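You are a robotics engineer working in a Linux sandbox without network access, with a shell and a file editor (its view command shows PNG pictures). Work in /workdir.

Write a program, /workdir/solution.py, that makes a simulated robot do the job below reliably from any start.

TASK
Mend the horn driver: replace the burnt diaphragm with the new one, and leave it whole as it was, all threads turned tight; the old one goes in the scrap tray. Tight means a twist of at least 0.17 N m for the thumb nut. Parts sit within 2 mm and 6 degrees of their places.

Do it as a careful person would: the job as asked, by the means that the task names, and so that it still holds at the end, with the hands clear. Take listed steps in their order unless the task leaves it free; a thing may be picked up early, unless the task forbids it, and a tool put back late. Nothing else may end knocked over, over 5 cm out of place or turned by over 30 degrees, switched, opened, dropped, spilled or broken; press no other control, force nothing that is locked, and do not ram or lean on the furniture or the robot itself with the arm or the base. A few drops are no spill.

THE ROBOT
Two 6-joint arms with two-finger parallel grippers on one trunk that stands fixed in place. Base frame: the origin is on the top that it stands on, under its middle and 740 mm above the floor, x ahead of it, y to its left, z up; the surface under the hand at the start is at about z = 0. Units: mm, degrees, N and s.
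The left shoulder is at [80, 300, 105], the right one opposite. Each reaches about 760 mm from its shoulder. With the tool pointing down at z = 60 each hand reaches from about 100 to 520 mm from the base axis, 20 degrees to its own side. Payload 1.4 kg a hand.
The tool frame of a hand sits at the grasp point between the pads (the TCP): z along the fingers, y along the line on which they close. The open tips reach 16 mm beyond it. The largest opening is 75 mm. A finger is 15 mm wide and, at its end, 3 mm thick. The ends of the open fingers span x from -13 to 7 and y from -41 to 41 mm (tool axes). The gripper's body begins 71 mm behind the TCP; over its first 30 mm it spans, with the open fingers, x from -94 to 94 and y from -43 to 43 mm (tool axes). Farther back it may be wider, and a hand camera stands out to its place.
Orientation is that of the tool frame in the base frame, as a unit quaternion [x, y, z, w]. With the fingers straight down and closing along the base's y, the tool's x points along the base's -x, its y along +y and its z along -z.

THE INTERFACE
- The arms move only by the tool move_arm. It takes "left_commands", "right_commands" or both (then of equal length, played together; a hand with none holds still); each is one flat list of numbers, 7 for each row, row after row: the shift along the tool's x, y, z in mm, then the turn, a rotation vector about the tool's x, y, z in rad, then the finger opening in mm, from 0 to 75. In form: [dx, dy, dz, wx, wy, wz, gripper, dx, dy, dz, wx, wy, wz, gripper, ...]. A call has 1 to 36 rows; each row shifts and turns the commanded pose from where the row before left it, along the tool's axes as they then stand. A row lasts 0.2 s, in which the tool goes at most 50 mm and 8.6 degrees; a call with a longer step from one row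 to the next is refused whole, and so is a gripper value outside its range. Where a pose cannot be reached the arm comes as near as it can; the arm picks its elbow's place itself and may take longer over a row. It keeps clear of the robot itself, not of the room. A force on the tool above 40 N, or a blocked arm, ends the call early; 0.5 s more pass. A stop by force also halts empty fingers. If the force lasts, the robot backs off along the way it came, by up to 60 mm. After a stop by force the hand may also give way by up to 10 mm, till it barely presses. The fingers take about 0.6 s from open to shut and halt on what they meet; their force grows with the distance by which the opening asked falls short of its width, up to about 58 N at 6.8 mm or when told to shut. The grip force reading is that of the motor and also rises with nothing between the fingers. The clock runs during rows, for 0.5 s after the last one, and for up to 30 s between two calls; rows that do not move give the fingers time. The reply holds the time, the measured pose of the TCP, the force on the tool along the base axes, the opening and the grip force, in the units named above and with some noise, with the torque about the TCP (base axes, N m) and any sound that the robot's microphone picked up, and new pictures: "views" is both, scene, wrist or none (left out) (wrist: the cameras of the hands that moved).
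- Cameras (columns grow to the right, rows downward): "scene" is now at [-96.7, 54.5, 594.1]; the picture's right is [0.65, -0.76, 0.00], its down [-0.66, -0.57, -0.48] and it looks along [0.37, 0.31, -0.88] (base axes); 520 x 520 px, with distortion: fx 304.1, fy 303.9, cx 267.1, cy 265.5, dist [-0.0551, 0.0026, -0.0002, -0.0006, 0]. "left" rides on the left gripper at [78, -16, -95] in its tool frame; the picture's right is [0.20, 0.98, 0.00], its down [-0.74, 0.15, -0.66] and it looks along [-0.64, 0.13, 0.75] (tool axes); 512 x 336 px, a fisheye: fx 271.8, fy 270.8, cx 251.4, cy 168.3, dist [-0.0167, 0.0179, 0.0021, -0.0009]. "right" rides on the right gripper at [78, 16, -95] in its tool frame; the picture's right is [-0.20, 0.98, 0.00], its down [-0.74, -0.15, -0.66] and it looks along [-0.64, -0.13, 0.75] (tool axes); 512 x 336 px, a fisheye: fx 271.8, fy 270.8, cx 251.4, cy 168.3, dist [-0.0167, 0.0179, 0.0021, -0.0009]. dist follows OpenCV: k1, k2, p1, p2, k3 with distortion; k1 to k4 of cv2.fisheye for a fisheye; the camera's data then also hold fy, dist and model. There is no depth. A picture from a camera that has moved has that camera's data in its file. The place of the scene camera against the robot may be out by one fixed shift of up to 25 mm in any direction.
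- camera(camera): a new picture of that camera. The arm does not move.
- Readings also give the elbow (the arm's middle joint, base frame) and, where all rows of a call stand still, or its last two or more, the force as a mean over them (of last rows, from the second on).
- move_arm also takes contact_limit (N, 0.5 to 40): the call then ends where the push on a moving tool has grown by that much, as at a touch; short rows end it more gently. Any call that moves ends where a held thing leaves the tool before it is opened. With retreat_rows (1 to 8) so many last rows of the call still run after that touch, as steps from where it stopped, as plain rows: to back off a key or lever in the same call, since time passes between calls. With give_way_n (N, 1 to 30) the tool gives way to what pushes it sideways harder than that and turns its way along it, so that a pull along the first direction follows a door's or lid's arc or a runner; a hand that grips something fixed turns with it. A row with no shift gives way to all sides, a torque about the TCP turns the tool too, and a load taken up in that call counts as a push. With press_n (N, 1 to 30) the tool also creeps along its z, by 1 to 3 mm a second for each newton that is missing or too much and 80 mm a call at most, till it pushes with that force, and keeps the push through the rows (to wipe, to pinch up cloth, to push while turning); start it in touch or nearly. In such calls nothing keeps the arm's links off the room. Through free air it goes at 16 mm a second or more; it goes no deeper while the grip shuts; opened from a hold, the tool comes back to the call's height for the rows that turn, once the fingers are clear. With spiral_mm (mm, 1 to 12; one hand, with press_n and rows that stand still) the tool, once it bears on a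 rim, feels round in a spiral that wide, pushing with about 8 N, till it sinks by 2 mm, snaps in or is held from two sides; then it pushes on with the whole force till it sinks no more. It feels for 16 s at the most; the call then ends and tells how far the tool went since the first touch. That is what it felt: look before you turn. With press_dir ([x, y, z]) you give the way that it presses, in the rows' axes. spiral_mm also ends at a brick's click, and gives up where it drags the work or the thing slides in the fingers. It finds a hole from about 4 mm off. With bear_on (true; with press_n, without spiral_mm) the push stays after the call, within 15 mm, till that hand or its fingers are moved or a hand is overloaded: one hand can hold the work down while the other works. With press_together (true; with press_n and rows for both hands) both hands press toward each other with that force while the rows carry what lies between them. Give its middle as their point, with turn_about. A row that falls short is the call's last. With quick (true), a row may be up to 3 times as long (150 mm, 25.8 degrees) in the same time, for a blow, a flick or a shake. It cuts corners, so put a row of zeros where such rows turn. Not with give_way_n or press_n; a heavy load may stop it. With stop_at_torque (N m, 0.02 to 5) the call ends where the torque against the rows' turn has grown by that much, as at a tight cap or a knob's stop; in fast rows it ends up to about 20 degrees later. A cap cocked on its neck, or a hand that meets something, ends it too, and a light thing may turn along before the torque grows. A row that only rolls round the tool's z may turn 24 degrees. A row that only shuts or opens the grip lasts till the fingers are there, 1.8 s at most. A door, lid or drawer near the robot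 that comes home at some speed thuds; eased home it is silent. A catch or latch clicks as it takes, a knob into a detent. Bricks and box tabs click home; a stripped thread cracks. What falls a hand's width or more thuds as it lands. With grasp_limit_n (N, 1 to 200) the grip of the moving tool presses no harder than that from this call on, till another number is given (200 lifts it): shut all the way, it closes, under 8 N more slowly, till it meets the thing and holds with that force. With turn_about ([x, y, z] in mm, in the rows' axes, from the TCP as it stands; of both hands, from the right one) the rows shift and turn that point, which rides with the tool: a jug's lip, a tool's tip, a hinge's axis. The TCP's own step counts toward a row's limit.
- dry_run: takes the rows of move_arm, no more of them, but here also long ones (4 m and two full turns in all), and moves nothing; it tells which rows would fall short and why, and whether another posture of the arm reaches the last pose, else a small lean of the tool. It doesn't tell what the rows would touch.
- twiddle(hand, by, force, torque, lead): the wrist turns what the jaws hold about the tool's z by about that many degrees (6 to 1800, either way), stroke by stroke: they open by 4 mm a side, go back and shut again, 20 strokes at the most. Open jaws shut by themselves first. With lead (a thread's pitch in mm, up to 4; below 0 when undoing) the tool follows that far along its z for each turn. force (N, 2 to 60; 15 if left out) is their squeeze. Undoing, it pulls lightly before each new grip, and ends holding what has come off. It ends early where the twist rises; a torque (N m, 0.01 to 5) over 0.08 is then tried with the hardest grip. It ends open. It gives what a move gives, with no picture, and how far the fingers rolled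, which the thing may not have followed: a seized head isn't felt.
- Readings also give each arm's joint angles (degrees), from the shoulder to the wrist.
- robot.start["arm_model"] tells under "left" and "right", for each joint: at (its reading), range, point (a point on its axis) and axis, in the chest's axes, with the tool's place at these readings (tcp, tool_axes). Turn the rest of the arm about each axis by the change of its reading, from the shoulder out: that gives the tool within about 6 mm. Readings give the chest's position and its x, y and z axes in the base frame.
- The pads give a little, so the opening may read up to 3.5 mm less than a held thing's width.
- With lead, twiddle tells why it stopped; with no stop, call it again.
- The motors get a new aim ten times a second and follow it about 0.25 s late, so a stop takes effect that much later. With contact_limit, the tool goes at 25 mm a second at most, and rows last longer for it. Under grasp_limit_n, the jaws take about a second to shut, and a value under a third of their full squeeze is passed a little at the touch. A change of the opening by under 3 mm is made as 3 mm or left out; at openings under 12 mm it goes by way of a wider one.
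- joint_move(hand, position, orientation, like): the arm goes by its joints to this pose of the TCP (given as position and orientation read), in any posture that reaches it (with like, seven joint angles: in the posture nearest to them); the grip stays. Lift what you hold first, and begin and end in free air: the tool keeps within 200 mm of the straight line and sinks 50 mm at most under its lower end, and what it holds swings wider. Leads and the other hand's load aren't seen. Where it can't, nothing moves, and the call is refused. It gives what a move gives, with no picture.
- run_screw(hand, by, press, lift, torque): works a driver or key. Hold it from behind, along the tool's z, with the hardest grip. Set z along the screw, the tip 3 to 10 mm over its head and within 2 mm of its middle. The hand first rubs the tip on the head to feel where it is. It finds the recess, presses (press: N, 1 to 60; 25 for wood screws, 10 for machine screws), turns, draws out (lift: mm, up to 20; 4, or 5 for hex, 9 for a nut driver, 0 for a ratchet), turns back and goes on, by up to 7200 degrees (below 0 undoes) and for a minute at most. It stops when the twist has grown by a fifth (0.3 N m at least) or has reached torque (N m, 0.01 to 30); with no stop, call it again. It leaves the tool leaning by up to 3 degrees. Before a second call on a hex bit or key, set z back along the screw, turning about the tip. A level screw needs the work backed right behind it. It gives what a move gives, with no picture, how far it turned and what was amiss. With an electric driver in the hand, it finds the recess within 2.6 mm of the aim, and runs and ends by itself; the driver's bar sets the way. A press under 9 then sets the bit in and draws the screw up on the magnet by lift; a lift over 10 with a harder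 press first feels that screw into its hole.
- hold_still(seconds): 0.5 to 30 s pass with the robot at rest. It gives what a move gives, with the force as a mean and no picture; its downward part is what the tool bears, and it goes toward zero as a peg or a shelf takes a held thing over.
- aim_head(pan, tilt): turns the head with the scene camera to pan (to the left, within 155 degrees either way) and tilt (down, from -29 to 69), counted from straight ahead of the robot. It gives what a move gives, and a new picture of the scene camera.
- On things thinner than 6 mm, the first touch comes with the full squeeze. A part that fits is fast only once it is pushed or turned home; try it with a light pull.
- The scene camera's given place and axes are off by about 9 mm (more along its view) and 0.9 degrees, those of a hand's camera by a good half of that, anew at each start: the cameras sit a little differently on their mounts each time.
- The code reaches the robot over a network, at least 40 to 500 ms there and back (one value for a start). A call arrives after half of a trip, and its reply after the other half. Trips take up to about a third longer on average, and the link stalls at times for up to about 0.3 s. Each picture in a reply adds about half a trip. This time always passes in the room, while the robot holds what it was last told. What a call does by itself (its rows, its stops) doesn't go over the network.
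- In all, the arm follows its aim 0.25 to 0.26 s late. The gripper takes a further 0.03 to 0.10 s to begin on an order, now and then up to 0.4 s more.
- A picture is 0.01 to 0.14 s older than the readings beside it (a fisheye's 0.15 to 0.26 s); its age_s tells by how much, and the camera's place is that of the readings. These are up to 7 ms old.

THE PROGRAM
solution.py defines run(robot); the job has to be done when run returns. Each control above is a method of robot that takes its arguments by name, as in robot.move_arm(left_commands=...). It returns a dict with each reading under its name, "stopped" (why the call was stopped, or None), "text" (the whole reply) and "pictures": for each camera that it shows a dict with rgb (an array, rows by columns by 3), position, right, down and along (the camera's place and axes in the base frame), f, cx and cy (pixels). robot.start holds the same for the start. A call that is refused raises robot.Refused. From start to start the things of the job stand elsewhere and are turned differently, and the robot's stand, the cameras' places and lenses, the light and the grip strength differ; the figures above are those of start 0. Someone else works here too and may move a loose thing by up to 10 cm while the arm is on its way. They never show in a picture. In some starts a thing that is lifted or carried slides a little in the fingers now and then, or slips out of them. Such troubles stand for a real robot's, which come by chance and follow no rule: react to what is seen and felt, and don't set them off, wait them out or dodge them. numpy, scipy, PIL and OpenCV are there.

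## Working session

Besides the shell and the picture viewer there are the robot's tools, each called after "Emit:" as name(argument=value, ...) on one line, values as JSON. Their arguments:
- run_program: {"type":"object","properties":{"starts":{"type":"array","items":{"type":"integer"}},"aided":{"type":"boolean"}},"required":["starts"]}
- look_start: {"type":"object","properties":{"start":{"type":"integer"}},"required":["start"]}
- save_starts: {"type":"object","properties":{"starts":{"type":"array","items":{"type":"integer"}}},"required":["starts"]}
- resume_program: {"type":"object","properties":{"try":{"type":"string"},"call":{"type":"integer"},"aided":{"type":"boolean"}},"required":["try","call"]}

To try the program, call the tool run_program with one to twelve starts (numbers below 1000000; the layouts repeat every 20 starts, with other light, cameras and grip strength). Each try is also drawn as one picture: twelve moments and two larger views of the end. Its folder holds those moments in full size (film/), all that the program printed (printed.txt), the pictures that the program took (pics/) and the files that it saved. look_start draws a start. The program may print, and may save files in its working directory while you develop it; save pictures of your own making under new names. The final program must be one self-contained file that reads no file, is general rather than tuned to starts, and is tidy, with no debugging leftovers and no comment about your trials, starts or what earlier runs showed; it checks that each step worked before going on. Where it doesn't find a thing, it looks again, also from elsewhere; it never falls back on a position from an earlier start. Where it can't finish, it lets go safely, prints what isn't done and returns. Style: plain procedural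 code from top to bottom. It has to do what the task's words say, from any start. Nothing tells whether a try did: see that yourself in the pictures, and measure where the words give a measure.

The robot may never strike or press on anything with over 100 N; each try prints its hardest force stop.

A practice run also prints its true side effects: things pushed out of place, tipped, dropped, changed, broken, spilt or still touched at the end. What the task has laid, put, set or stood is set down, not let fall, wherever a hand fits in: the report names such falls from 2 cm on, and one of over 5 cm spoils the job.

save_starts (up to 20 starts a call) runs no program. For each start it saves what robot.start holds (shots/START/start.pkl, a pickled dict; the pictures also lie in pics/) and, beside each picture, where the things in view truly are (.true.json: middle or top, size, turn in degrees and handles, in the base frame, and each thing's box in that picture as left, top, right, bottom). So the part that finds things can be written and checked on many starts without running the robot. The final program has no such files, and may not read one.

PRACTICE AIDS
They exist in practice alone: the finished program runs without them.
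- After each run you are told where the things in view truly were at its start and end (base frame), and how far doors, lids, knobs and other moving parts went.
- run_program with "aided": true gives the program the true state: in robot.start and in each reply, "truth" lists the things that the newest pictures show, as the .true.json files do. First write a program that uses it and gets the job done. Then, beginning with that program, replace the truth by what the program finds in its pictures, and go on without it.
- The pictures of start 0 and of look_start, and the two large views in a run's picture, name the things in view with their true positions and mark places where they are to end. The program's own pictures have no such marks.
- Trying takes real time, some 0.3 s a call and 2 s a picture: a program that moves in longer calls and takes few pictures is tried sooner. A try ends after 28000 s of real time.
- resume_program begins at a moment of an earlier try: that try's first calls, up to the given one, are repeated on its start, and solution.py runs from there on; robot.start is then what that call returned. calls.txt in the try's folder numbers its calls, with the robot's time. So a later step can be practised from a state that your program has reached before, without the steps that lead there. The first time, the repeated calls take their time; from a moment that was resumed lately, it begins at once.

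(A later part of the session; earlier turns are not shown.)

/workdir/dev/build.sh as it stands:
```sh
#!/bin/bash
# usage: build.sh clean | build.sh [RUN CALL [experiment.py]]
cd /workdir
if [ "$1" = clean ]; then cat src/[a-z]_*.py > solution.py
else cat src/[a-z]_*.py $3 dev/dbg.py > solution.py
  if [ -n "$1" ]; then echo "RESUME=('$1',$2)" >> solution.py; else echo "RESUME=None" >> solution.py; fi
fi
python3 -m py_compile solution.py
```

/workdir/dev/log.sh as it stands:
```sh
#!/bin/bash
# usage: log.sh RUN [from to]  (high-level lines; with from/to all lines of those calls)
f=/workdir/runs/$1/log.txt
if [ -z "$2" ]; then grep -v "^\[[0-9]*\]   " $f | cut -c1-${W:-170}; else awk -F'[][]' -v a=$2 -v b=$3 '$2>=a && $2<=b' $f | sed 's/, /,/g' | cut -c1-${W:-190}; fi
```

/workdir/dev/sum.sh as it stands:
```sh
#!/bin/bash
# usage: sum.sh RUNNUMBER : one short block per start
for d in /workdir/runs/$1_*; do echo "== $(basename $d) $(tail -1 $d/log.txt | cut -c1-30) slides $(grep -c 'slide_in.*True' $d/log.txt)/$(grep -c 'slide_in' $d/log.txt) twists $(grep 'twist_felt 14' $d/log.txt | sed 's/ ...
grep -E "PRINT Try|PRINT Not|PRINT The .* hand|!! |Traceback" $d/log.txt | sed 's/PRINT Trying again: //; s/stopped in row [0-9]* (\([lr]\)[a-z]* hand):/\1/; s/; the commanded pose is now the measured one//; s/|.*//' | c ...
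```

```bash
cd /workdir; dev/build.sh clean && python3 dev/lint.py; dev/build.sh; mkdir -p dev/src_025; cp src/*.py dev/src_025
```

```text
unused [] long []
```

Emit:
run_program(starts=[1030,1031,1032,1033,1034,1035,1036,1037,1038,1039,1044,1046], aided=true)

```text
start 1030: the program ran to its end; ended at 1438 s after 767 calls; force stops 0; side effects: none; picture: runs/025_start1030/film.png
truly, at the start (base frame, mm): new diaphragm middle [291.0, 97.0, 27.0], turned -130.0 degrees; driver back cap middle [271.0, 305.0, 80.0], turned -90.0 degrees; thumb nut middle [229.0, 305.0, 86.0], turned -90.0 degrees; thumb nut middle [313.0, 257.0, 86.0], turned -90.0 degrees; thumb nut middle [313.0, 353.0, 86.0], turned -90.0 degrees; scrap tray inside top [255.0, 460.0, 20.0], turned -90.0 degrees; yellow patch lead middle [370.0, -300.0, 3.0]; horn driver magnet middle [285.0, 305.0, 49.0], turned -90.0 degrees; yellow patch plug middle [413.0, -194.0, 7.0], turned 0.0 degrees; yellow patch plug middle [327.0, -194.0, 7.0], turned 0.0 degrees; driver board middle [315.0, 210.0, 12.0], turned -90.0 degrees; blue patch plug middle [288.0, -194.0, 7.0], turned 0.0 degrees; blue patch lead middle [245.0, -300.0, 3.0]; scrap tray middle [255.0, 460.0, 29.0], turned -90.0 degrees; blue patch plug middle [202.0, -194.0, 7.0], turned 0.0 degrees; driver leaflet middle [564.0, 575.0, 133.0], turned -89.0 degrees
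truly, at the end (base frame, mm): driver back cap middle [271.0, 304.0, 79.0], turned -90.0 degrees; thumb nut middle [229.0, 305.0, 86.0], turned -26.0 degrees; thumb nut middle [313.0, 256.0, 86.0], turned -1.0 degrees; thumb nut middle [313.0, 353.0, 86.0], turned 20.0 degrees; burnt diaphragm middle [257.0, 454.0, 31.0], turned -89.0 degrees; scrap tray inside top [255.0, 460.0, 20.0], turned -90.0 degrees; yellow patch lead middle [370.0, -300.0, 3.0]; horn driver magnet middle [285.0, 305.0, 49.0], turned -90.0 degrees; yellow patch plug middle [413.0, -194.0, 7.0], turned 0.0 degrees; driver board middle [315.0, 210.0, 12.0], turned -90.0 degrees; yellow patch plug middle [327.0, -194.0, 7.0], turned 0.0 degrees; blue patch plug middle [288.0, -194.0, 7.0], turned 0.0 degrees; blue patch lead middle [245.0, -300.0, 3.0]; scrap tray middle [255.0, 460.0, 29.0], turned -90.0 degrees; blue patch plug middle [202.0, -194.0, 7.0], turned 0.0 degrees; driver leaflet middle [564.0, 575.0, 133.0], turned -89.0 degrees
The horn driver is mended.

start 1031: the program ran to its end; ended at 892 s after 471 calls; force stops 0; side effects: none; picture: runs/025_start1031/film.png
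truly, at the start (base frame, mm): new diaphragm middle [307.0, -202.0, 27.0], turned 131.0 degrees; driver back cap middle [271.0, 105.0, 80.0], turned -90.0 degrees; thumb nut middle [229.0, 105.0, 86.0], turned -90.0 degrees; thumb nut middle [313.0, 57.0, 86.0], turned -90.0 degrees; thumb nut middle [313.0, 153.0, 86.0], turned -90.0 degrees; scrap tray inside top [255.0, 260.0, 20.0], turned -90.0 degrees; yellow patch plug middle [413.0, -394.0, 7.0], turned 0.0 degrees; green patch plug middle [413.0, 414.0, 7.0], turned 180.0 degrees; yellow patch plug middle [327.0, -394.0, 7.0], turned 0.0 degrees; scrap tray middle [255.0, 260.0, 29.0], turned -90.0 degrees; driver leaflet middle [571.0, 344.0, 133.0], turned -88.0 degrees; green patch plug middle [327.0, 414.0, 7.0], turned -180.0 degrees; blue patch plug middle [288.0, -394.0, 7.0], turned 0.0 degrees; red patch plug middle [288.0, 414.0, 7.0], turned 180.0 degrees; horn driver magnet middle [285.0, 105.0, 49.0], turned -90.0 degrees; yellow patch lead middle [370.0, -500.0, 3.0]
truly, at the end (base frame, mm): new diaphragm middle [239.0, 17.0, 27.0], turned -169.0 degrees; driver back cap middle [372.0, 184.0, 28.0], turned -120.0 degrees; thumb nut middle [299.0, -4.0, 29.0], turned -67.0 degrees; thumb nut middle [350.0, 15.0, 29.0], turned -51.0 degrees; thumb nut middle [393.0, 71.0, 29.0], turned -110.0 degrees; burnt diaphragm middle [251.0, -57.0, 27.0], turned -17.0 degrees; scrap tray inside top [249.0, 268.0, 20.0], turned -90.0 degrees; yellow patch plug middle [413.0, -394.0, 7.0], turned 0.0 degrees; yellow patch plug middle [327.0, -394.0, 7.0], turned 0.0 degrees; scrap tray middle [249.0, 268.0, 29.0], turned -90.0 degrees; green patch plug middle [413.0, 414.0, 7.0], turned 180.0 degrees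; driver leaflet middle [571.0, 344.0, 133.0], turned -88.0 degrees; green patch plug middle [327.0, 414.0, 7.0], turned -180.0 degrees; blue patch plug middle [288.0, -394.0, 7.0], turned 0.0 degrees; red patch plug middle [288.0, 414.0, 7.0], turned 180.0 degrees; horn driver magnet middle [285.0, 105.0, 49.0], turned -90.0 degrees
Not done: lay the burnt diaphragm in the scrap tra

start 1032: the program ran to its end; ended at 1804 s after 1121 calls; force stops 0; side effects: none; picture: runs/025_start1032/film.png
truly, at the start (base frame, mm): new diaphragm middle [229.0, 191.0, 27.0], turned -86.0 degrees; driver back cap middle [271.0, 305.0, 80.0], turned -90.0 degrees; thumb nut middle [229.0, 305.0, 86.0], turned -90.0 degrees; thumb nut middle [313.0, 257.0, 86.0], turned -90.0 degrees; thumb nut middle [313.0, 353.0, 86.0], turned -90.0 degrees; scrap tray inside top [255.0, 460.0, 20.0], turned -90.0 degrees; yellow patch lead middle [370.0, -300.0, 3.0]; horn driver magnet middle [285.0, 305.0, 49.0], turned -90.0 degrees; yellow patch plug middle [413.0, -194.0, 7.0], turned 0.0 degrees; driver board middle [315.0, 210.0, 12.0], turned -90.0 degrees; yellow patch plug middle [327.0, -194.0, 7.0], turned 0.0 degrees; blue patch plug middle [288.0, -194.0, 7.0], turned 0.0 degrees; blue patch lead middle [245.0, -300.0, 3.0]; scrap tray middle [255.0, 460.0, 29.0], turned -90.0 degrees; blue patch plug middle [202.0, -194.0, 7.0], turned 0.0 degrees; driver leaflet middle [579.0, 526.0, 133.0], turned -88.0 degrees
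truly, at the end (base frame, mm): driver back cap middle [273.0, 306.0, 79.0], turned -90.0 degrees; thumb nut middle [230.0, 305.0, 86.0], turned 78.0 degrees; thumb nut middle [315.0, 256.0, 86.0], turned 153.0 degrees; thumb nut middle [314.0, 353.0, 86.0], turned -49.0 degrees; burnt diaphragm middle [260.0, 462.0, 31.0], turned -90.0 degrees; scrap tray inside top [256.0, 460.0, 20.0], turned -90.0 degrees; yellow patch lead middle [370.0, -300.0, 3.0]; horn driver magnet middle [286.0, 305.0, 49.0], turned -90.0 degrees; yellow patch plug middle [413.0, -194.0, 7.0], turned 0.0 degrees; yellow patch plug middle [327.0, -194.0, 7.0], turned 0.0 degrees; driver board middle [316.0, 210.0, 12.0], turned -90.0 degrees; blue patch plug middle [288.0, -194.0, 7.0], turned 0.0 degrees; blue patch lead middle [245.0, -300.0, 3.0]; blue patch plug middle [202.0, -194.0, 7.0], turned 0.0 degrees; scrap tray middle [256.0, 460.0, 29.0], turned -90.0 degrees; driver leaflet middle [579.0, 526.0, 133.0], turned -88.0 degrees
The horn driver is mended.

start 1033: the program ran to its end; ended at 1585 s after 814 calls; force stops 0; side effects: none; picture: runs/025_start1033/film.png
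truly, at the start (base frame, mm): new diaphragm middle [289.0, -183.0, 28.0], turned 157.0 degrees; driver back cap middle [271.0, 105.0, 80.0], turned -90.0 degrees; thumb nut middle [229.0, 105.0, 86.0], turned -90.0 degrees; thumb nut middle [313.0, 57.0, 86.0], turned -90.0 degrees; thumb nut middle [313.0, 153.0, 86.0], turned -90.0 degrees; scrap tray inside top [255.0, 260.0, 20.0], turned -90.0 degrees; yellow patch plug middle [413.0, -394.0, 7.0], turned 0.0 degrees; green patch plug middle [413.0, 414.0, 7.0], turned 180.0 degrees; yellow patch plug middle [327.0, -394.0, 7.0], turned 0.0 degrees; scrap tray middle [255.0, 260.0, 29.0], turned -90.0 degrees; green patch plug middle [327.0, 414.0, 7.0], turned -180.0 degrees; driver leaflet middle [584.0, 266.0, 133.0], turned -95.0 degrees; blue patch plug middle [288.0, -394.0, 7.0], turned 0.0 degrees; red patch plug middle [288.0, 414.0, 7.0], turned 180.0 degrees; horn driver magnet middle [285.0, 105.0, 49.0], turned -90.0 degrees; yellow patch lead middle [370.0, -500.0, 3.0]
truly, at the end (base frame, mm): driver back cap middle [270.0, 106.0, 79.0], turned -90.0 degrees; thumb nut middle [229.0, 106.0, 86.0], turned 37.0 degrees; thumb nut middle [313.0, 57.0, 86.0], turned 49.0 degrees; thumb nut middle [313.0, 154.0, 86.0], turned -6.0 degrees; burnt diaphragm middle [260.0, 260.0, 31.0], turned -44.0 degrees; scrap tray inside top [255.0, 260.0, 20.0], turned -90.0 degrees; yellow patch plug middle [413.0, -394.0, 7.0], turned 0.0 degrees; green patch plug middle [413.0, 414.0, 7.0], turned 180.0 degrees; driver leaflet middle [584.0, 266.0, 133.0], turned -95.0 degrees; yellow patch plug middle [327.0, -394.0, 7.0], turned 0.0 degrees; scrap tray middle [255.0, 260.0, 29.0], turned -90.0 degrees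; green patch plug middle [327.0, 414.0, 7.0], turned -180.0 degrees; blue patch plug middle [288.0, -394.0, 7.0], turned 0.0 degrees; red patch plug middle [288.0, 414.0, 7.0], turned 180.0 degrees; horn driver magnet middle [285.0, 105.0, 49.0], turned -90.0 degrees; yellow patch lead middle [370.0, -500.0, 3.0]
The horn driver is mended.

start 1034: the program ran to its end; ended at 1260 s after 852 calls; force stops 0; side effects: none; picture: runs/025_start1034/film.png
truly, at the start (base frame, mm): new diaphragm middle [296.0, -203.0, 27.0], turned 119.0 degrees; driver back cap middle [271.0, 105.0, 80.0], turned -90.0 degrees; thumb nut middle [229.0, 105.0, 86.0], turned -90.0 degrees; thumb nut middle [313.0, 57.0, 86.0], turned -90.0 degrees; thumb nut middle [313.0, 153.0, 86.0], turned -90.0 degrees; scrap tray inside top [255.0, 260.0, 20.0], turned -90.0 degrees; yellow patch plug middle [413.0, -394.0, 7.0], turned 0.0 degrees; green patch plug middle [413.0, 414.0, 7.0], turned 180.0 degrees; scrap tray middle [255.0, 260.0, 29.0], turned -90.0 degrees; yellow patch plug middle [327.0, -394.0, 7.0], turned 0.0 degrees; green patch plug middle [327.0, 414.0, 7.0], turned -180.0 degrees; blue patch plug middle [288.0, -394.0, 7.0], turned 0.0 degrees; driver leaflet middle [597.0, 291.0, 133.0], turned -91.0 degrees; red patch plug middle [288.0, 414.0, 7.0], turned 180.0 degrees; horn driver magnet middle [285.0, 105.0, 49.0], turned -90.0 degrees; yellow patch lead middle [370.0, -500.0, 3.0]
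truly, at the end (base frame, mm): driver back cap middle [272.0, 105.0, 79.0], turned -90.0 degrees; thumb nut middle [229.0, 105.0, 86.0], turned 81.0 degrees; thumb nut middle [313.0, 56.0, 86.0], turned 21.0 degrees; thumb nut middle [313.0, 153.0, 86.0], turned 17.0 degrees; burnt diaphragm middle [248.0, 286.0, 31.0], turned 113.0 degrees; scrap tray inside top [254.0, 263.0, 20.0], turned -91.0 degrees; green patch plug middle [413.0, 414.0, 7.0], turned 180.0 degrees; yellow patch plug middle [413.0, -394.0, 7.0], turned 0.0 degrees; yellow patch plug middle [327.0, -394.0, 7.0], turned 0.0 degrees; green patch plug middle [327.0, 414.0, 7.0], turned -180.0 degrees; scrap tray middle [254.0, 263.0, 29.0], turned -91.0 degrees; driver leaflet middle [597.0, 291.0, 133.0], turned -91.0 degrees; blue patch plug middle [288.0, -394.0, 7.0], turned 0.0 degrees; red patch plug middle [288.0, 414.0, 7.0], turned 180.0 degrees; yellow patch lead middle [370.0, -500.0, 3.0]; green patch lead middle [370.0, 520.0, 3.0]
The horn driver is mended.

start 1035: the program ran to its end; ended at 324 s after 216 calls; force stops 8, the hardest at 48 N; side effects: none; picture: runs/025_start1035/film.png
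truly, at the start (base frame, mm): new diaphragm middle [291.0, -157.0, 27.0], turned -99.0 degrees; driver back cap middle [271.0, 105.0, 80.0], turned -90.0 degrees; thumb nut middle [229.0, 105.0, 86.0], turned -90.0 degrees; thumb nut middle [313.0, 57.0, 86.0], turned -90.0 degrees; thumb nut middle [313.0, 153.0, 86.0], turned -90.0 degrees; scrap tray inside top [255.0, 260.0, 20.0], turned -90.0 degrees; yellow patch plug middle [413.0, -394.0, 7.0], turned 0.0 degrees; green patch plug middle [413.0, 414.0, 7.0], turned 180.0 degrees; yellow patch plug middle [327.0, -394.0, 7.0], turned 0.0 degrees; scrap tray middle [255.0, 260.0, 29.0], turned -90.0 degrees; driver leaflet middle [581.0, 283.0, 133.0], turned -94.0 degrees; green patch plug middle [327.0, 414.0, 7.0], turned -180.0 degrees; blue patch plug middle [288.0, -394.0, 7.0], turned 0.0 degrees; red patch plug middle [288.0, 414.0, 7.0], turned 180.0 degrees; horn driver magnet middle [285.0, 105.0, 49.0], turned -90.0 degrees; yellow patch lead middle [370.0, -500.0, 3.0]
truly, at the end (base frame, mm): new diaphragm middle [238.0, -8.0, 27.0], turned -70.0 degrees; driver back cap middle [272.0, 105.0, 80.0], turned -90.0 degrees; thumb nut middle [231.0, 39.0, 28.0], turned -22.0 degrees; thumb nut middle [314.0, 57.0, 86.0], turned -90.0 degrees; thumb nut middle [313.0, 154.0, 86.0], turned -90.0 degrees; scrap tray inside top [255.0, 260.0, 20.0], turned -90.0 degrees; yellow patch plug middle [413.0, -394.0, 7.0], turned 0.0 degrees; yellow patch plug middle [327.0, -394.0, 7.0], turned 0.0 degrees; driver leaflet middle [581.0, 283.0, 133.0], turned -94.0 degrees; scrap tray middle [255.0, 260.0, 29.0], turned -90.0 degrees; green patch plug middle [413.0, 414.0, 7.0], turned 180.0 degrees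; blue patch plug middle [288.0, -394.0, 7.0], turned 0.0 degrees; green patch plug middle [327.0, 414.0, 7.0], turned -180.0 degrees; red patch plug middle [288.0, 414.0, 7.0], turned 180.0 degrees; horn driver magnet middle [286.0, 105.0, 49.0], turned -90.0 degrees; yellow patch lead middle [370.0, -500.0, 3.0]
Not done: take off thumb nut 1; take off thumb nut

start 1036: the program ran to its end; ended at 502 s after 835 calls; force stops 0; side effects: none; picture: runs/025_start1036/film.png
truly, at the start (base frame, mm): new diaphragm middle [192.0, 117.0, 27.0], turned 95.0 degrees; driver back cap middle [271.0, 305.0, 80.0], turned -90.0 degrees; thumb nut middle [229.0, 305.0, 86.0], turned -90.0 degrees; thumb nut middle [313.0, 257.0, 86.0], turned -90.0 degrees; thumb nut middle [313.0, 353.0, 86.0], turned -90.0 degrees; scrap tray inside top [255.0, 460.0, 20.0], turned -90.0 degrees; yellow patch lead middle [370.0, -300.0, 3.0]; horn driver magnet middle [285.0, 305.0, 49.0], turned -90.0 degrees; yellow patch plug middle [413.0, -194.0, 7.0], turned 0.0 degrees; driver board middle [315.0, 210.0, 12.0], turned -90.0 degrees; yellow patch plug middle [327.0, -194.0, 7.0], turned 0.0 degrees; blue patch plug middle [288.0, -194.0, 7.0], turned 0.0 degrees; blue patch lead middle [245.0, -300.0, 3.0]; scrap tray middle [255.0, 460.0, 29.0], turned -90.0 degrees; blue patch plug middle [202.0, -194.0, 7.0], turned 0.0 degrees; driver leaflet middle [594.0, 475.0, 133.0], turned -88.0 degrees
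truly, at the end (base frame, mm): 
Not done: take off thumb nut 1; take off thumb nut

start 1037: the program ran to its end; ended at 1118 s after 739 calls; force stops 0; side effects: none; picture: runs/025_start1037/film.png
truly, at the start (base frame, mm): new diaphragm middle [318.0, 89.0, 27.0], turned -85.0 degrees; driver back cap middle [271.0, 305.0, 80.0], turned -90.0 degrees; thumb nut middle [229.0, 305.0, 86.0], turned -90.0 degrees; thumb nut middle [313.0, 257.0, 86.0], turned -90.0 degrees; thumb nut middle [313.0, 353.0, 86.0], turned -90.0 degrees; scrap tray inside top [255.0, 460.0, 20.0], turned -90.0 degrees; yellow patch lead middle [370.0, -300.0, 3.0]; horn driver magnet middle [285.0, 305.0, 49.0], turned -90.0 degrees; yellow patch plug middle [413.0, -194.0, 7.0], turned 0.0 degrees; yellow patch plug middle [327.0, -194.0, 7.0], turned 0.0 degrees; driver board middle [315.0, 210.0, 12.0], turned -90.0 degrees; blue patch plug middle [288.0, -194.0, 7.0], turned 0.0 degrees; blue patch lead middle [245.0, -300.0, 3.0]; scrap tray middle [255.0, 460.0, 29.0], turned -90.0 degrees; blue patch plug middle [202.0, -194.0, 7.0], turned 0.0 degrees; driver leaflet middle [583.0, 493.0, 133.0], turned -90.0 degrees
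truly, at the end (base frame, mm): driver back cap middle [271.0, 305.0, 79.0], turned -90.0 degrees; thumb nut middle [229.0, 305.0, 86.0], turned 23.0 degrees; thumb nut middle [313.0, 256.0, 86.0], turned 45.0 degrees; thumb nut middle [313.0, 353.0, 86.0], turned 39.0 degrees; burnt diaphragm middle [259.0, 458.0, 31.0], turned -90.0 degrees; scrap tray inside top [255.0, 460.0, 20.0], turned -90.0 degrees; yellow patch lead middle [370.0, -300.0, 3.0]; horn driver magnet middle [285.0, 305.0, 49.0], turned -90.0 degrees; yellow patch plug middle [413.0, -194.0, 7.0], turned 0.0 degrees; driver board middle [315.0, 210.0, 12.0], turned -90.0 degrees; yellow patch plug middle [327.0, -194.0, 7.0], turned 0.0 degrees; blue patch plug middle [288.0, -194.0, 7.0], turned 0.0 degrees; blue patch lead middle [245.0, -300.0, 3.0]; blue patch plug middle [202.0, -194.0, 7.0], turned 0.0 degrees; scrap tray middle [255.0, 460.0, 29.0], turned -90.0 degrees; driver leaflet middle [583.0, 493.0, 133.0], turned -90.0 degrees
The horn driver is mended.

start 1038: the program ran to its end; ended at 1090 s after 734 calls; force stops 0; side effects: none; picture: runs/025_start1038/film.png
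truly, at the start (base frame, mm): new diaphragm middle [234.0, 84.0, 27.0], turned -177.0 degrees; driver back cap middle [271.0, 305.0, 80.0], turned -90.0 degrees; thumb nut middle [229.0, 305.0, 86.0], turned -90.0 degrees; thumb nut middle [313.0, 257.0, 86.0], turned -90.0 degrees; thumb nut middle [313.0, 353.0, 86.0], turned -90.0 degrees; scrap tray inside top [255.0, 460.0, 20.0], turned -90.0 degrees; yellow patch lead middle [370.0, -300.0, 3.0]; horn driver magnet middle [285.0, 305.0, 49.0], turned -90.0 degrees; yellow patch plug middle [413.0, -194.0, 7.0], turned 0.0 degrees; driver board middle [315.0, 210.0, 12.0], turned -90.0 degrees; yellow patch plug middle [327.0, -194.0, 7.0], turned 0.0 degrees; blue patch plug middle [288.0, -194.0, 7.0], turned 0.0 degrees; blue patch lead middle [245.0, -300.0, 3.0]; scrap tray middle [255.0, 460.0, 29.0], turned -90.0 degrees; blue patch plug middle [202.0, -194.0, 7.0], turned 0.0 degrees; driver leaflet middle [586.0, 550.0, 133.0], turned -93.0 degrees
truly, at the end (base frame, mm): driver back cap middle [271.0, 304.0, 79.0], turned -90.0 degrees; thumb nut middle [229.0, 305.0, 86.0], turned 138.0 degrees; thumb nut middle [313.0, 256.0, 86.0], turned 149.0 degrees; thumb nut middle [313.0, 353.0, 86.0], turned -140.0 degrees; burnt diaphragm middle [255.0, 458.0, 31.0], turned -95.0 degrees; scrap tray inside top [255.0, 460.0, 20.0], turned -90.0 degrees; yellow patch lead middle [370.0, -300.0, 3.0]; horn driver magnet middle [285.0, 305.0, 49.0], turned -90.0 degrees; yellow patch plug middle [413.0, -194.0, 7.0], turned 0.0 degrees; yellow patch plug middle [327.0, -194.0, 7.0], turned 0.0 degrees; driver board middle [315.0, 210.0, 12.0], turned -90.0 degrees; blue patch plug middle [288.0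, -194.0, 7.0], turned 0.0 degrees; blue patch lead middle [245.0, -300.0, 3.0]; scrap tray middle [255.0, 460.0, 29.0], turned -90.0 degrees; blue patch plug middle [202.0, -194.0, 7.0], turned 0.0 degrees; driver leaflet middle [586.0, 550.0, 133.0], turned -93.0 degrees
The horn driver is mended.

start 1039: the program ran to its end; ended at 1021 s after 593 calls; force stops 0; side effects: none; picture: runs/025_start1039/film.png
truly, at the start (base frame, mm): new diaphragm middle [200.0, 180.0, 27.0], turned 24.0 degrees; driver back cap middle [271.0, 305.0, 80.0], turned -90.0 degrees; thumb nut middle [229.0, 305.0, 86.0], turned -90.0 degrees; thumb nut middle [313.0, 257.0, 86.0], turned -90.0 degrees; thumb nut middle [313.0, 353.0, 86.0], turned -90.0 degrees; scrap tray inside top [255.0, 460.0, 20.0], turned -90.0 degrees; yellow patch lead middle [370.0, -300.0, 3.0]; horn driver magnet middle [285.0, 305.0, 49.0], turned -90.0 degrees; yellow patch plug middle [413.0, -194.0, 7.0], turned 0.0 degrees; driver board middle [315.0, 210.0, 12.0], turned -90.0 degrees; yellow patch plug middle [327.0, -194.0, 7.0], turned 0.0 degrees; blue patch plug middle [288.0, -194.0, 7.0], turned 0.0 degrees; blue patch lead middle [245.0, -300.0, 3.0]; scrap tray middle [255.0, 460.0, 29.0], turned -90.0 degrees; blue patch plug middle [202.0, -194.0, 7.0], turned 0.0 degrees; driver leaflet middle [587.0, 469.0, 133.0], turned -95.0 degrees
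truly, at the end (base frame, mm): driver back cap middle [270.0, 305.0, 79.0], turned -91.0 degrees; thumb nut middle [229.0, 305.0, 86.0], turned 22.0 degrees; thumb nut middle [312.0, 256.0, 86.0], turned 19.0 degrees; thumb nut middle [313.0, 353.0, 86.0], turned 21.0 degrees; burnt diaphragm middle [259.0, 460.0, 31.0], turned -91.0 degrees; scrap tray inside top [255.0, 460.0, 20.0], turned -90.0 degrees; yellow patch lead middle [370.0, -300.0, 3.0]; horn driver magnet middle [285.0, 305.0, 49.0], turned -90.0 degrees; yellow patch plug middle [413.0, -194.0, 7.0], turned 0.0 degrees; yellow patch plug middle [327.0, -194.0, 7.0], turned 0.0 degrees; driver board middle [315.0, 210.0, 12.0], turned -90.0 degrees; blue patch plug middle [288.0, -194.0, 7.0], turned 0.0 degrees; blue patch lead middle [245.0, -300.0, 3.0]; blue patch plug middle [202.0, -194.0, 7.0], turned 0.0 degrees; scrap tray middle [255.0, 460.0, 29.0], turned -90.0 degrees; driver leaflet middle [587.0, 469.0, 133.0], turned -95.0 degrees
The horn driver is mended.

start 1044: the program ran to its end; ended at 1930 s after 1189 calls; force stops 0; side effects: none; picture: runs/025_start1044/film.png
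truly, at the start (base frame, mm): new diaphragm middle [287.0, 85.0, 27.0], turned -7.0 degrees; driver back cap middle [271.0, 305.0, 80.0], turned -90.0 degrees; thumb nut middle [229.0, 305.0, 86.0], turned -90.0 degrees; thumb nut middle [313.0, 257.0, 86.0], turned -90.0 degrees; thumb nut middle [313.0, 353.0, 86.0], turned -90.0 degrees; scrap tray inside top [255.0, 460.0, 20.0], turned -90.0 degrees; yellow patch lead middle [370.0, -300.0, 3.0]; horn driver magnet middle [285.0, 305.0, 49.0], turned -90.0 degrees; yellow patch plug middle [413.0, -194.0, 7.0], turned 0.0 degrees; driver board middle [315.0, 210.0, 12.0], turned -90.0 degrees; yellow patch plug middle [327.0, -194.0, 7.0], turned 0.0 degrees; blue patch plug middle [288.0, -194.0, 7.0], turned 0.0 degrees; blue patch lead middle [245.0, -300.0, 3.0]; driver leaflet middle [579.0, 446.0, 133.0], turned -90.0 degrees; scrap tray middle [255.0, 460.0, 29.0], turned -90.0 degrees; blue patch plug middle [202.0, -194.0, 7.0], turned 0.0 degrees
truly, at the end (base frame, mm): driver back cap middle [271.0, 306.0, 79.0], turned -90.0 degrees; thumb nut middle [230.0, 305.0, 86.0], turned -141.0 degrees; thumb nut middle [314.0, 256.0, 86.0], turned -87.0 degrees; thumb nut middle [314.0, 353.0, 86.0], turned -17.0 degrees; burnt diaphragm middle [256.0, 457.0, 31.0], turned -90.0 degrees; scrap tray inside top [255.0, 460.0, 20.0], turned -90.0 degrees; yellow patch lead middle [370.0, -300.0, 3.0]; horn driver magnet middle [286.0, 305.0, 49.0], turned -90.0 degrees; yellow patch plug middle [413.0, -194.0, 7.0], turned 0.0 degrees; yellow patch plug middle [327.0, -194.0, 7.0], turned 0.0 degrees; driver board middle [315.0, 210.0, 12.0], turned -90.0 degrees; blue patch plug middle [288.0,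 -194.0, 7.0], turned 0.0 degrees; blue patch lead middle [245.0, -300.0, 3.0]; driver leaflet middle [579.0, 446.0, 133.0], turned -90.0 degrees; blue patch plug middle [202.0, -194.0, 7.0], turned 0.0 degrees; scrap tray middle [255.0, 460.0, 29.0], turned -90.0 degrees
The horn driver is mended.

start 1046: the program ran to its end; ended at 1843 s after 1486 calls; force stops 0; side effects: none; picture: runs/025_start1046/film.png
truly, at the start (base frame, mm): new diaphragm middle [285.0, -211.0, 27.0], turned 16.0 degrees; driver back cap middle [271.0, 105.0, 80.0], turned -90.0 degrees; thumb nut middle [229.0, 105.0, 86.0], turned -90.0 degrees; thumb nut middle [313.0, 57.0, 86.0], turned -90.0 degrees; thumb nut middle [313.0, 153.0, 86.0], turned -90.0 degrees; scrap tray inside top [255.0, 260.0, 20.0], turned -90.0 degrees; yellow patch plug middle [413.0, -394.0, 7.0], turned 0.0 degrees; green patch plug middle [413.0, 414.0, 7.0], turned 180.0 degrees; yellow patch plug middle [327.0, -394.0, 7.0], turned 0.0 degrees; scrap tray middle [255.0, 260.0, 29.0], turned -90.0 degrees; driver leaflet middle [580.0, 329.0, 133.0], turned -87.0 degrees; green patch plug middle [327.0, 414.0, 7.0], turned -180.0 degrees; blue patch plug middle [288.0, -394.0, 7.0], turned 0.0 degrees; red patch plug middle [288.0, 414.0, 7.0], turned 180.0 degrees; horn driver magnet middle [285.0, 105.0, 49.0], turned -90.0 degrees; yellow patch lead middle [370.0, -500.0, 3.0]
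truly, at the end (base frame, mm): new diaphragm middle [290.0, -27.0, 27.0], turned -88.0 degrees; driver back cap middle [386.0, 154.0, 28.0], turned 0.0 degrees; thumb nut middle [225.0, 25.0, 29.0], turned -113.0 degrees; thumb nut middle [347.0, 12.0, 29.0], turned -40.0 degrees; thumb nut middle [371.0, 223.0, 29.0], turned -53.0 degrees; burnt diaphragm middle [393.0, 52.0, 27.0], turned 139.0 degrees; scrap tray inside top [255.0, 260.0, 20.0], turned -90.0 degrees; yellow patch plug middle [413.0, -394.0, 7.0], turned 0.0 degrees; green patch plug middle [413.0, 414.0, 7.0], turned 180.0 degrees; yellow patch plug middle [327.0, -394.0, 7.0], turned 0.0 degrees; scrap tray middle [255.0, 260.0, 29.0], turned -90.0 degrees; driver leaflet middle [580.0, 329.0, 133.0], turned -87.0 degrees; green patch plug middle [327.0, 414.0, 7.0], turned -180.0 degrees; blue patch plug middle [288.0, -394.0, 7.0], turned 0.0 degrees; red patch plug middle [288.0, 414.0, 7.0], turned 180.0 degrees; horn driver magnet middle [285.0, 105.0, 49.0], turned -90.0 degrees
Not done: lay the burnt diaphragm in the scrap tra
```

```bash
cd /workdir; dev/sum.sh 025 9 | grep -v "FORCED" | cut -c1-110
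```

```text
== 025_start1030 [754] real time 2505.5 slides 3/3 twists [715] <twist_felt 14 0.02 -> [0.3, 0.38] 0.24,0.34 [
[53] the thumb nut slipped out of the fingers
[340] the new diaphragm slipped out of the fingers
[391] the back cap slipped out of the fingers
[463] the thumb nut slipped out of the fingers
[637] !! l the held thing left the tool stopped in row 4 (left hand): the held thing left 
== 025_start1031 [471] real time 1422.9 slides 0/0 twists 
[160] !! l the held thing left the tool stopped in row 1 (left hand): the held thing left 
[160] the thumb nut slipped out of the fingers
[266] the back cap slipped out of the fingers
[312] the burnt diaphragm slipped out of the fingers
[325] the burnt diaphragm is not where it was
[341] the burnt diaphragm is not where it was
[352] the burnt diaphragm is not where it was
== 025_start1032 [1117] real time 3509.68 slides 3/6 twists 0.02,0.07 [1082] <twist_felt 14 0.04 -> [0.3, 0.27
[116] the thumb nut slipped out of the fingers
[122] the thumb nut is not where it was
[136] !! l the held thing left the tool stopped in row 2 (left hand): the held thing left 
[136] the thumb nut slipped out of the fingers
[153] !! DIP 23.6 0.0 t 300.3
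[154] !! l the held thing left the tool stopped in row 1 (left hand): the held thing left 
[154] the thumb nut slipped out of the fingers
[164] !! l the force on the tool changed by as much as was asked; the commanded pose now l
== 025_start1033 [812] real time 2901.02 slides 2/3 twists 0.24,0.3 0.25,0.34 0.26,0.33 
[325] the back cap slipped out of the fingers
[391] the thumb nut slipped out of the fingers
[482] the thumb nut is not where it was
[568] !! l the force on the tool changed by as much as was asked; the commanded pose now l
[568] l the force on the tool changed by as much as was asked; the commanded pose now lies
== 025_start1034 [850] real time 2466.08 slides 3/5 twists 0.26,0.39 0.27,0.36 0.25,0.36 
[93] the thumb nut slipped out of the fingers
[321] the back cap slipped out of the fingers
[364] the burnt diaphragm slipped out of the fingers
[640] the thumb nut slipped out of the fingers
== 025_start1035 [216] real time 547.78 slides 0/0 twists 
[96] the thumb nut slipped out of the fingers
[111] !! l the force on the tool changed by as much as was asked; the commanded pose now l
[111] l the force on the tool changed by as much as was asked; the commanded pose now lies
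[124] !! l the force on the tool passed its limit at 47 N (the readings are from after the
[124] l the force on the tool passed its limit at 47 N (the readings are from after the st
[136] !! l the force on the tool passed its limit at 46 N (the readings are from after the
[136] l the force on the tool passed its limit at 46 N (the readings are from after the st
[148] !! l the force on the tool passed its limit at 48 N (the readings are from after the
== 025_start1036 [89] real time 610.51 slides 0/0 twists 
[45] the thumb nut slipped out of the fingers
[56] the hand cannot reach the thumb nut
[60] the hand cannot reach the thumb nut
[64] the hand cannot reach the thumb nut
[68] the hand cannot reach the thumb nut
[72] the hand cannot reach the thumb nut
[76] the hand cannot reach the thumb nut
[80] the hand cannot reach the thumb nut
== 025_start1037 [739] real time 2097.27 slides 3/3 twists [704] <twist_felt 14 0.03 -> [0.33, 0.33] [719] <tw
[46] the thumb nut slipped out of the fingers
[340] the thumb nut slipped out of the fingers
[418] the thumb nut is not where it was
[443] the thumb nut slipped out of the fingers
== 025_start1038 [730] real time 2066.08 slides 3/3 twists [669] <twist_felt 14 0.01 -> [0.31, 0.39] 0.04,0.03
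[46] the thumb nut slipped out of the fingers
[113] the thumb nut slipped out of the fingers
[264] the thumb nut slipped out of the fingers
[455] the thumb nut slipped out of the fingers
== 025_start1039 [591] real time 1945.4 slides 3/3 twists 0.33,0.33 0.28,0.29 [588] <twist_felt 14 0.02 -> [0.
[344] the driver is not where it was
[357] the driver is not where it was
[369] the driver is not where it was
== 025_start1044 [1124] real time 3688.58 slides 3/6 twists 0.33,0.38 0.05,0.05 0.25,0.37 0.3,0.35 
[46] !! l the held thing left the tool stopped in row 1 (left hand): the held thing left t
[46] the thumb nut slipped out of the fingers
[61] the thumb nut slipped out of the fingers
[172] the thumb nut slipped out of the fingers
[508] the thumb nut has turned in the fingers
[573] the thumb nut has turned in the fingers
[606] !! l the held thing left the tool stopped in row 4 (left hand): the held thing left 
== 025_start1046 [1396] real time 2880.17 slides 0/0 twists 
[29] the new diaphragm slipped out of the fingers
[242] the thumb nut slipped out of the fingers
[327] the burnt diaphragm slipped out of the fingers
[338] the burnt diaphragm is not where it was
[481] the burnt diaphragm could not be laid in the tray
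[608] the burnt diaphragm could not be laid in the tray
```

```bash
cd /workdir; python3 dev/rec.py 025_start1035 96 140; echo; W=200 dev/log.sh 025_start1035 101 124 | grep -v "fit n" | cut -c1-165 | sed 's/ M \[[^]]*\]//' ; echo; python3 dev/rec.py 025_start1036 45 64;  W=200 dev/log.sh 025_start1036 86 92 | grep -v "fit n" | cut -c1-250
```

```text
96 T['nut 232,38,28 t86 y-18'] | 96 ** the nut slipped out of the fingers | 99 in nut>[227,27,32]/89 | 101 in nut>[227,25,29]/90 | 101 grasp nut [227,25,29]/90 grip [2,180,0] | 111 !! stopped in row 2 (hand): the force on the tool changed by as much as was asked; the com | 111 ** stopped in row 2 (hand): the force on the tool changed by as much as was asked; the com | 116 in nut>[226,27,28]/90 | 116 grasp nut [226,27,28]/90 grip [2,180,0] | 124 !! stopped in row 1 (hand): the force on the tool passed its limit at 47 N (the readings a | 124 ** stopped in row 1 (hand): the force on the tool passed its limit at 47 N (the readings a | 128 in nut>[226,27,28]/90 | 128 grasp nut [226,27,28]/90 grip [2,180,0] | 136 !! stopped in row 1 (hand): the force on the tool passed its limit at 46 N (the readings a | 136 ** stopped in row 1 (hand): the force on the tool passed its limit at 46 N (the readings a | 140 in nut>[226,27,28]/90 | 140 grasp nut [226,27,28]/90 grip [2,180,0]

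[101]   . move l 1 [0.0,0.0,0.0] 0 g43 views=wrist t 160.5 [227.7,28.3,136.6] F [-1.0,1.9,-0.8] w 43.9 0.1 j [82.4,-6.0]  
[101] <part_in left thumb nut -> [227.4,25.9,29.5]/90
[101] <locate thumb nut -> left
[101] grasp left thumb nut [227.4,25.9,29.5]/90 grip [2,180.0,0]
[102]   . move l 9 [11.4,8.1,-1.1] 51 g40  t 166.2 [237.6,40.2,137.0] F [1.0,-1.9,1.2] w 39.8 0.0 j [82.1,-54.0]  
[103]   . move l 3 [-0.3,0.2,52.7] 0 g40  t 167.4 [236.4,38.2,87.4] F [0.3,-0.2,0.6] w 39.8 0.0 j [69.3,-54.1]  
[104]   . move l 1 [0.0,0.0,0.0] 0 g40 views=wrist t 168.2 [236.3,38.3,87.4] F [1.6,-0.8,1.2] w 39.8 0.1 j [69.3,-54.1]  
[105]   . move l 1 [1.8,-0.7,24.1] 0 g40  t 169.1 [235.7,40.4,74.6] F [-0.2,-1.2,8.7] w 39.8 0.0 j [66.4,-54.0]  
[105]   truth ['thumb nu 232,38,28 t87 y-18']
[106]   . move l 1 [-0.1,0.5,11.3] 0 g40  t 169.9 [235.8,41.1,73.9] F [-2.2,-1.8,15.4] w 39.5 0.1 j [65.9,-54.0]  
[106]   truth ['driver b 271,105,79 t0 y-90','thumb nu 232,39,28 t87 y-19']
[107]   . move l 1 [-0.8,0.6,10.6] 0 g40  t 170.9 [235.4,40.9,72.8] F [-4.1,0.3,18.5] w 39.5 0.1 j [65.5,-53.2]  
[107]   truth ['thumb nu 232,39,28 t88 y-20']
[108]   . move l 1 [-0.5,0.8,9.5] 0 g40  t 171.7 [235.4,40.8,72.4] F [-4.9,0.1,22.9] w 39.5 0.1 j [65.4,-53.2]  
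[109]   . move l 1 [-0.4,0.8,9.1] 0 g40  t 172.5 [235.1,40.8,69.3] F [-5.8,1.5,26.2] w 39.5 0.0 j [65.6,-53.3]  
[109]   truth ['thumb nu 232,39,28 t89 y-21']
[110]   . move l 1 [0.0,0.0,0.0] 0 g40 views=wrist t 173.3 [235.1,40.9,69.3] F [-5.8,0.1,25.6] w 39.5 0.1 j [65.6,-53.3]  
[110]   truth ['thumb nu 231,39,28 t90 y-22']
[111]   . move l 2 [-0.5,1.7,30.0] 0 g40 conta=9.0 t 174.9 [235.0,42.9,74.4] F [-0.3,-0.4,0.9] w 39.8 0.0 j [66.4,-53.2] stopped in row 2 (left h
[111] !! stopped in row 2 (left hand): the force on the tool changed by as much as was asked; the commanded pose now lies on the row's line,as far along as the tool 
[111]   truth ['driver b 271,105,80 t0 y-90']
[111] PRINT Trying again: stopped in row 2 (left hand): the force on the tool changed by as much as was asked; the commanded pose now lies on the row's line,as far a
[112]   . move l 4 [-1.3,-3.1,-63.1] 0 g40  t 176.3 [230.9,43.1,125.8] F [-1.1,1.8,-2.6] w 39.8 0.1 j [79.8,-53.4]  
[113]   . move l 1 [0.1,0.8,-11.7] 0 g40  t 177.1 [231.4,41.4,135.3] F [0.0,-0.2,-0.8] w 39.8 0.0 j [80.6,-53.4]  
[114]   . move l 9 [-14.4,-1.8,-3.0] -51 g40  t 179.5 [229.7,27.5,146.6] F [-1.1,1.8,-1.4] w 39.8 0.1 j [83.6,-6.3]  
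[115]   . move l 1 [-0.6,-0.9,8.3] 0 g40  t 180.3 [229.5,26.2,141.2] F [-0.2,-0.3,0.5] w 39.8 0.1 j [83.7,-5.8]  
[116]   . move l 1 [0.0,0.0,0.0] 0 g40 views=wrist t 181.1 [229.5,26.3,141.2] F [-0.4,1.1,0.3] w 39.8 0.0 j [83.7,-5.8]  
[116] <part_in left thumb nut -> [226.6,27.3,28.8]/90
[116] <locate thumb nut -> left
[116] grasp left thumb nut [226.6,27.3,28.8]/90 grip [2,180.0,0]
[117]   . move l 9 [15.0,8.0,3.5] 51 g40  t 186.6 [238.9,40.8,131.4] F [1.4,-1.4,0.0] w 39.8 0.0 j [81.6,-53.1]  
[118]   . move l 2 [0.3,-0.3,47.8] 1 g40  t 187.7 [237.7,42.8,85.1] F [0.8,-1.2,3.5] w 39.8 0.0 j [69.2,-54.6]  
[119]   . move l 1 [0.0,0.0,0.0] 0 g40 views=wrist t 188.5 [237.7,42.9,85.2] F [1.3,-1.7,1.0] w 39.8 0.0 j [69.2,-54.6]  
[120]   . move l 1 [-0.9,0.5,22.6] 0 g40  t 189.3 [238.3,43.7,83.7] F [-1.8,-0.5,13.4] w 39.8 0.1 j [66.4,-54.5]  
[120]   truth ['driver b 271,105,79 t0 y-90']
[121]   . move l 1 [-1.6,-0.4,21.1] 0 g40  t 190.1 [237.6,43.5,82.2] F [-4.6,1.9,23.3] w 39.5 0.1 j [66.2,-53.9]  
[122]   . move l 1 [-1.5,0.0,19.6] 0 g40  t 190.9 [237.0,44.0,78.3] F [-7.5,3.3,30.9] w 39.5 0.0 j [66.8,-53.5]  
[123]   . move l 1 [-2.0,1.0,15.6] 0 g40  t 191.7 [236.5,44.8,76.6] F [-9.3,1.9,37.1] w 39.3 0.0 j [66.9,-53.5]  
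[123]   truth ['horn dri 285,105,48 t0 y-90']
[124]   . move l 1 [-2.6,2.0,13.9] 0 g40  t 192.7 [236.9,50.2,83.7] F [1.1,0.3,5.2] w 39.8 0.1 j [68.8,-53.3] stopped in row 1 (left hand): the 
[124] !! stopped in row 1 (left hand): the force on the tool passed its limit at 47 N (the readings are from after the stop); the commanded pose is now the measured 
[124]   truth ['driver b 271,105,80 t0 y-90','horn dri 285,105,49 t0 y-90']
[124] PRINT Trying again: stopped in row 1 (left hand): the force on the tool passed its limit at 47 N (the readings are from after the stop); the commanded pose is 

45 ** the nut slipped out of the fingers | 49 in nut>None | 52 in nut>[117,330,40]/176 | 54 in nut>None | 56 in nut>[116,334,38]/176 | 56 grasp nut [116,334,38]/176 grip None | 56 ** the hand cannot reach the nut | 58 in nut>None | 60 in nut>[116,334,39]/176 | 60 grasp nut [116,334,39]/176 grip None | 60 ** the hand cannot reach the nut | 62 in nut>None | 64 in nut>[119,333,42]/175 | 64 grasp nut [119,333,42]/175 grip None | 64 ** the hand cannot reach the nut
[86]   . move l 1 [0.0,0.0,0.0] 0 g44 views=wrist t 458.9 [184.8,370.9,136.0] F [-2.0,-0.3,-0.7] M [0.01,0.02,-0.01] w 43.9 0.0 j [82.0,2.4]  
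[86] <part_in left thumb nut -> None
[87]   . move l 11 [-4.3,-3.2,-1.6] -68 g44  t 464.3 [195.3,377.1,138.8] F [0.7,0.2,0.2] M [-0.02,-0.02,-0.05] w 43.9 0.1 j [82.4,56.6]  
[88]   . move l 1 [0.0,0.0,0.0] 0 g44 views=wrist t 465.4 [195.0,377.4,138.8] F [1.1,0.1,0.0] M [0.02,0.01,0.01] w 43.9 0.0 j [82.5,56.8]  
[88] <part_in left thumb nut -> [116.4,334.8,38.8]/176
[88] <locate thumb nut -> left
[88] grasp left thumb nut [116.4,334.8,38.8]/176 grip None
[88] PRINT Trying again: the hand cannot reach the thumb nut
[88] <attempt take_off thumb nut -> False
[89]   . move l 19 [-67.1,-181.6,-2.7] 100 g44  t 502.1 [395.1,294.8,137.7] F [-3.0,-0.3,-1.5] M [-0.02,-0.04,0.02] w 43.9 0.1 j [85.0,0.9]  
[89] PRINT Not done: take off thumb nut 1; take off thumb nut 2; take off thumb nut 3; take off the back cap; lay the burnt diaphragm in the scrap tray; fit the new diaphragm; fit the back cap; screw 
[89] real time 610.51
```

```bash
cd /workdir; python3 dev/rec.py 025_start1031 312 471 | cut -c1-2300; echo; python3 dev/rec.py 025_start1046 327 420 | cut -c1-1900; echo;  W=150 dev/log.sh 025_start1046 392 402 | grep -v "fit n" | sed 's/ M \[[^]]*\]//' | cut -c1-140
```

```text
312 T['burnt di 278,192,38 t59 y-46','scrap tr 255,261,29 t0 y-90'] | 312 ** the burnt slipped out of the fingers | 315 in burnt>[280,190,31]/53 | 317 in burnt>[276,202,42]/146 | 318 <tray_in [201,212,231]/139 [279,197,33]>[252,266,0]/0 | 320 in burnt>None | 322 in burnt>[279,186,37]/92 | 322 grasp burnt [279,186,37]/92 grip [2,180,-20] | 325 ** the burnt is not where it was | 328 in burnt>None | 330 in burnt>[279,188,30]/86 | 331 <tray_in [235,122,235]/139 [278,199,31]>[251,262,0]/0 | 333 in burnt>[275,203,43]/140 | 333 grasp burnt [275,203,43]/140 grip [2,345,-20] | 341 ** the burnt is not where it was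 | 344 in burnt>[282,195,26]/151 | 345 <tray_in [198,222,235]/139 [288,195,17]>[252,267,0]/0 | 347 in burnt>None | 349 in burnt>[279,186,37]/87 | 349 grasp burnt [279,186,37]/87 grip [2,180,-20] | 352 ** the burnt is not where it was | 355 in burnt>[273,201,46]/151 | 356 <tray_in [201,205,233]/138 [278,199,36]>[254,268,0]/0 | 358 in burnt>[274,194,46]/146 | 358 grasp burnt [274,194,46]/146 grip [2,195,-42] | 361 ** the burnt is not where it was | 365 in burnt>[275,203,43]/142 | 366 <tray_in [196,215,237]/138 [278,197,34]>[254,266,0]/0 | 368 in burnt>None | 370 in burnt>[275,202,42]/150 | 370 grasp burnt [275,202,42]/150 grip [0,169,-20] | 381 ** the burnt is not where it was | 384 in burnt>[275,203,42]/141 | 385 <tray_in [194,220,236]/138 [279,197,33]>[252,266,0]/0 | 387 in burnt>[275,202,41]/143 | 387 grasp burnt [275,202,41]/143 grip [2,345,-20] | 394 ** the burnt is not where it was | 397 in burnt>[275,203,43]/142 | 398 <tray_in [196,220,236]/138 [278,197,34]>[251,269,0]/0 | 400 in burnt>[276,202,41]/146 | 400 grasp burnt [276,202,41]/146 grip [2,345,-20] | 407 ** the burnt is not where it was | 410 in burnt>[274,201,43]/146 | 411 <tray_in [195,220,235]/138 [278,197,34]>[252,269,0]/0 | 413 in burnt>[273,193,47]/147 | 413 grasp burnt [273,193,47]/147 grip [2,15,20] | 416 ** the burnt is not where it was | 419 in burnt>[275,202,42]/150 | 420 <tray_in [195,213,238]/138 [279,200,33]>[252,269,0]/0 | 422 in burnt>[275,202,42]/147 | 422 grasp burnt [275,202,42]/147 grip [2,345,-20] | 430 hold p163 | 434 <tray_in [182,266,235]/139 [260,275,0]>[245,275,0]/0 | 434 ** the hand cannot reach the scrap tray | 434 <attempt scrap burnt>False | 463 put T['burnt di 249,-59,27

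327 T['burnt di 207,143,38 t60 y126'] | 327 ** the burnt slipped out of the fingers | 330 in burnt>[215,141,35]/60 | 332 in burnt>[211,136,29]/172 | 333 <tray_in [159,174,219]/139 [212,136,18]>[254,256,0]/0 | 335 in burnt>[213,142,27]/173 | 335 grasp burnt [213,142,27]/173 grip [0,167,-42] | 338 ** the burnt is not where it was | 341 in burnt>[214,140,34]/58 | 342 <tray_in [158,179,224]/139 [205,143,40]>[256,257,0]/0 | 344 in burnt>[209,139,31]/158 | 344 grasp burnt [209,139,31]/158 grip [0,-148,-20] | 354 hold p169 | 358 <tray_in [195,260,221]/139 [259,262,0]>[256,262,0]/0 | 361 <tray_in [184,269,220]/138 [256,262,0]>[256,262,0]/0 | 364 <tray_in [182,268,185]/138 [256,262,0]>[256,262,0]/0 | 380 put T['burnt di 243,266,121 t40 y154'] | 382 <tray_in [192,261,223]/138 [256,262,0]>[247,262,0]/0 | 385 <tray_in [173,268,221]/138 [247,262,0]>[256,262,0]/0 | 388 <tray_in [181,268,184]/138 [256,262,0]>[256,262,0]/0 | 406 put T['burnt di 245,265,127 t40 y154'] | 408 <tray_in [186,262,223]/138 [256,262,0]>[247,262,0]/0 | 411 <tray_in [175,268,221]/138 [247,262,0]>[256,262,0]/0 | 414 <tray_in [182,268,184]/139 [256,262,0]>[256,262,0]/0

[392]   . move l 1 [-0.1,-0.4,2.0] 0 g0  t 689.1 [246.5,264.9,69.1] F [2.8,-0.2,0.2] w 43.8 13.2 j [62.5,-4.5]  
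[392]   truth ['burnt di 245,265,60 t40 y153']
[393]   . move l 1 [-0.1,-0.3,2.0] 0 g0  t 690.1 [246.7,265.3,66.8] F [-0.3,-0.7,0.3] w 43.8 13.8 j [61.9,-4.5]  
[393]   truth ['burnt di 245,266,58 t41 y153']
[394]   . move l 1 [0.0,-0.8,2.0] 0 g0  t 691.2 [246.3,265.3,65.0] F [1.0,-0.6,0.3] w 43.8 13.3 j [61.3,-4.5]  
[394]   truth ['burnt di 245,266,56 t41 y153']
[395]   . move l 1 [-0.4,-0.7,2.0] 0 g0  t 692.2 [247.1,264.7,63.9] F [-1.2,-0.9,-0.9] w 43.8 13.4 j [61.0,-4.5]  
[395]   truth ['burnt di 245,265,55 t41 y153']
[396]   . move l 1 [0.5,-0.3,2.0] 0 g0  t 693.2 [247.0,264.7,62.2] F [0.1,-0.3,0.4] w 43.8 13.7 j [60.8,-4.5]  
[396]   truth ['burnt di 245,265,53 t41 y153']
[397]   . move l 1 [-0.0,0.0,2.0] 0 g0  t 694.2 [246.9,264.8,60.0] F [0.1,-0.6,1.3] w 43.8 13.9 j [60.3,-4.5]  
[397]   truth ['burnt di 245,265,51 t41 y153']
[398]   . move l 1 [-0.0,0.0,2.0] 0 g0  t 695.2 [247.0,264.9,58.3] F [0.2,-0.4,0.8] w 43.8 13.7 j [59.8,-4.5]  
[398]   truth ['burnt di 245,265,49 t41 y153']
[399]   . move l 1 [0.0,0.0,2.0] 0 g0  t 696.2 [247.0,264.7,55.8] F [0.0,-0.3,1.2] w 43.8 13.7 j [59.2,-4.5]  
[399]   truth ['burnt di 245,265,47 t41 y153']
[400]   . move l 1 [0.0,0.0,2.0] 0 g0  t 697.3 [246.8,264.7,54.3] F [1.2,0.8,1.9] w 43.8 14.1 j [58.8,-4.5]  
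[400]   truth ['burnt di 245,265,46 t41 y153']
[401]   . move l 1 [-0.0,0.0,2.0] 0 g0  t 698.3 [247.1,264.1,51.5] F [0.1,0.5,1.0] w 43.8 13.9 j [58.2,-4.4]  
[401]   truth ['burnt di 246,265,43 t41 y153']
[402]   . move l 1 [-0.0,0.0,2.0] 0 g0  t 699.4 [247.4,264.5,50.6] F [-0.1,0.8,0.2] w 43.8 13.3 j [57.9,-4.4]  
[402]   truth ['burnt di 246,265,42 t41 y153']
```

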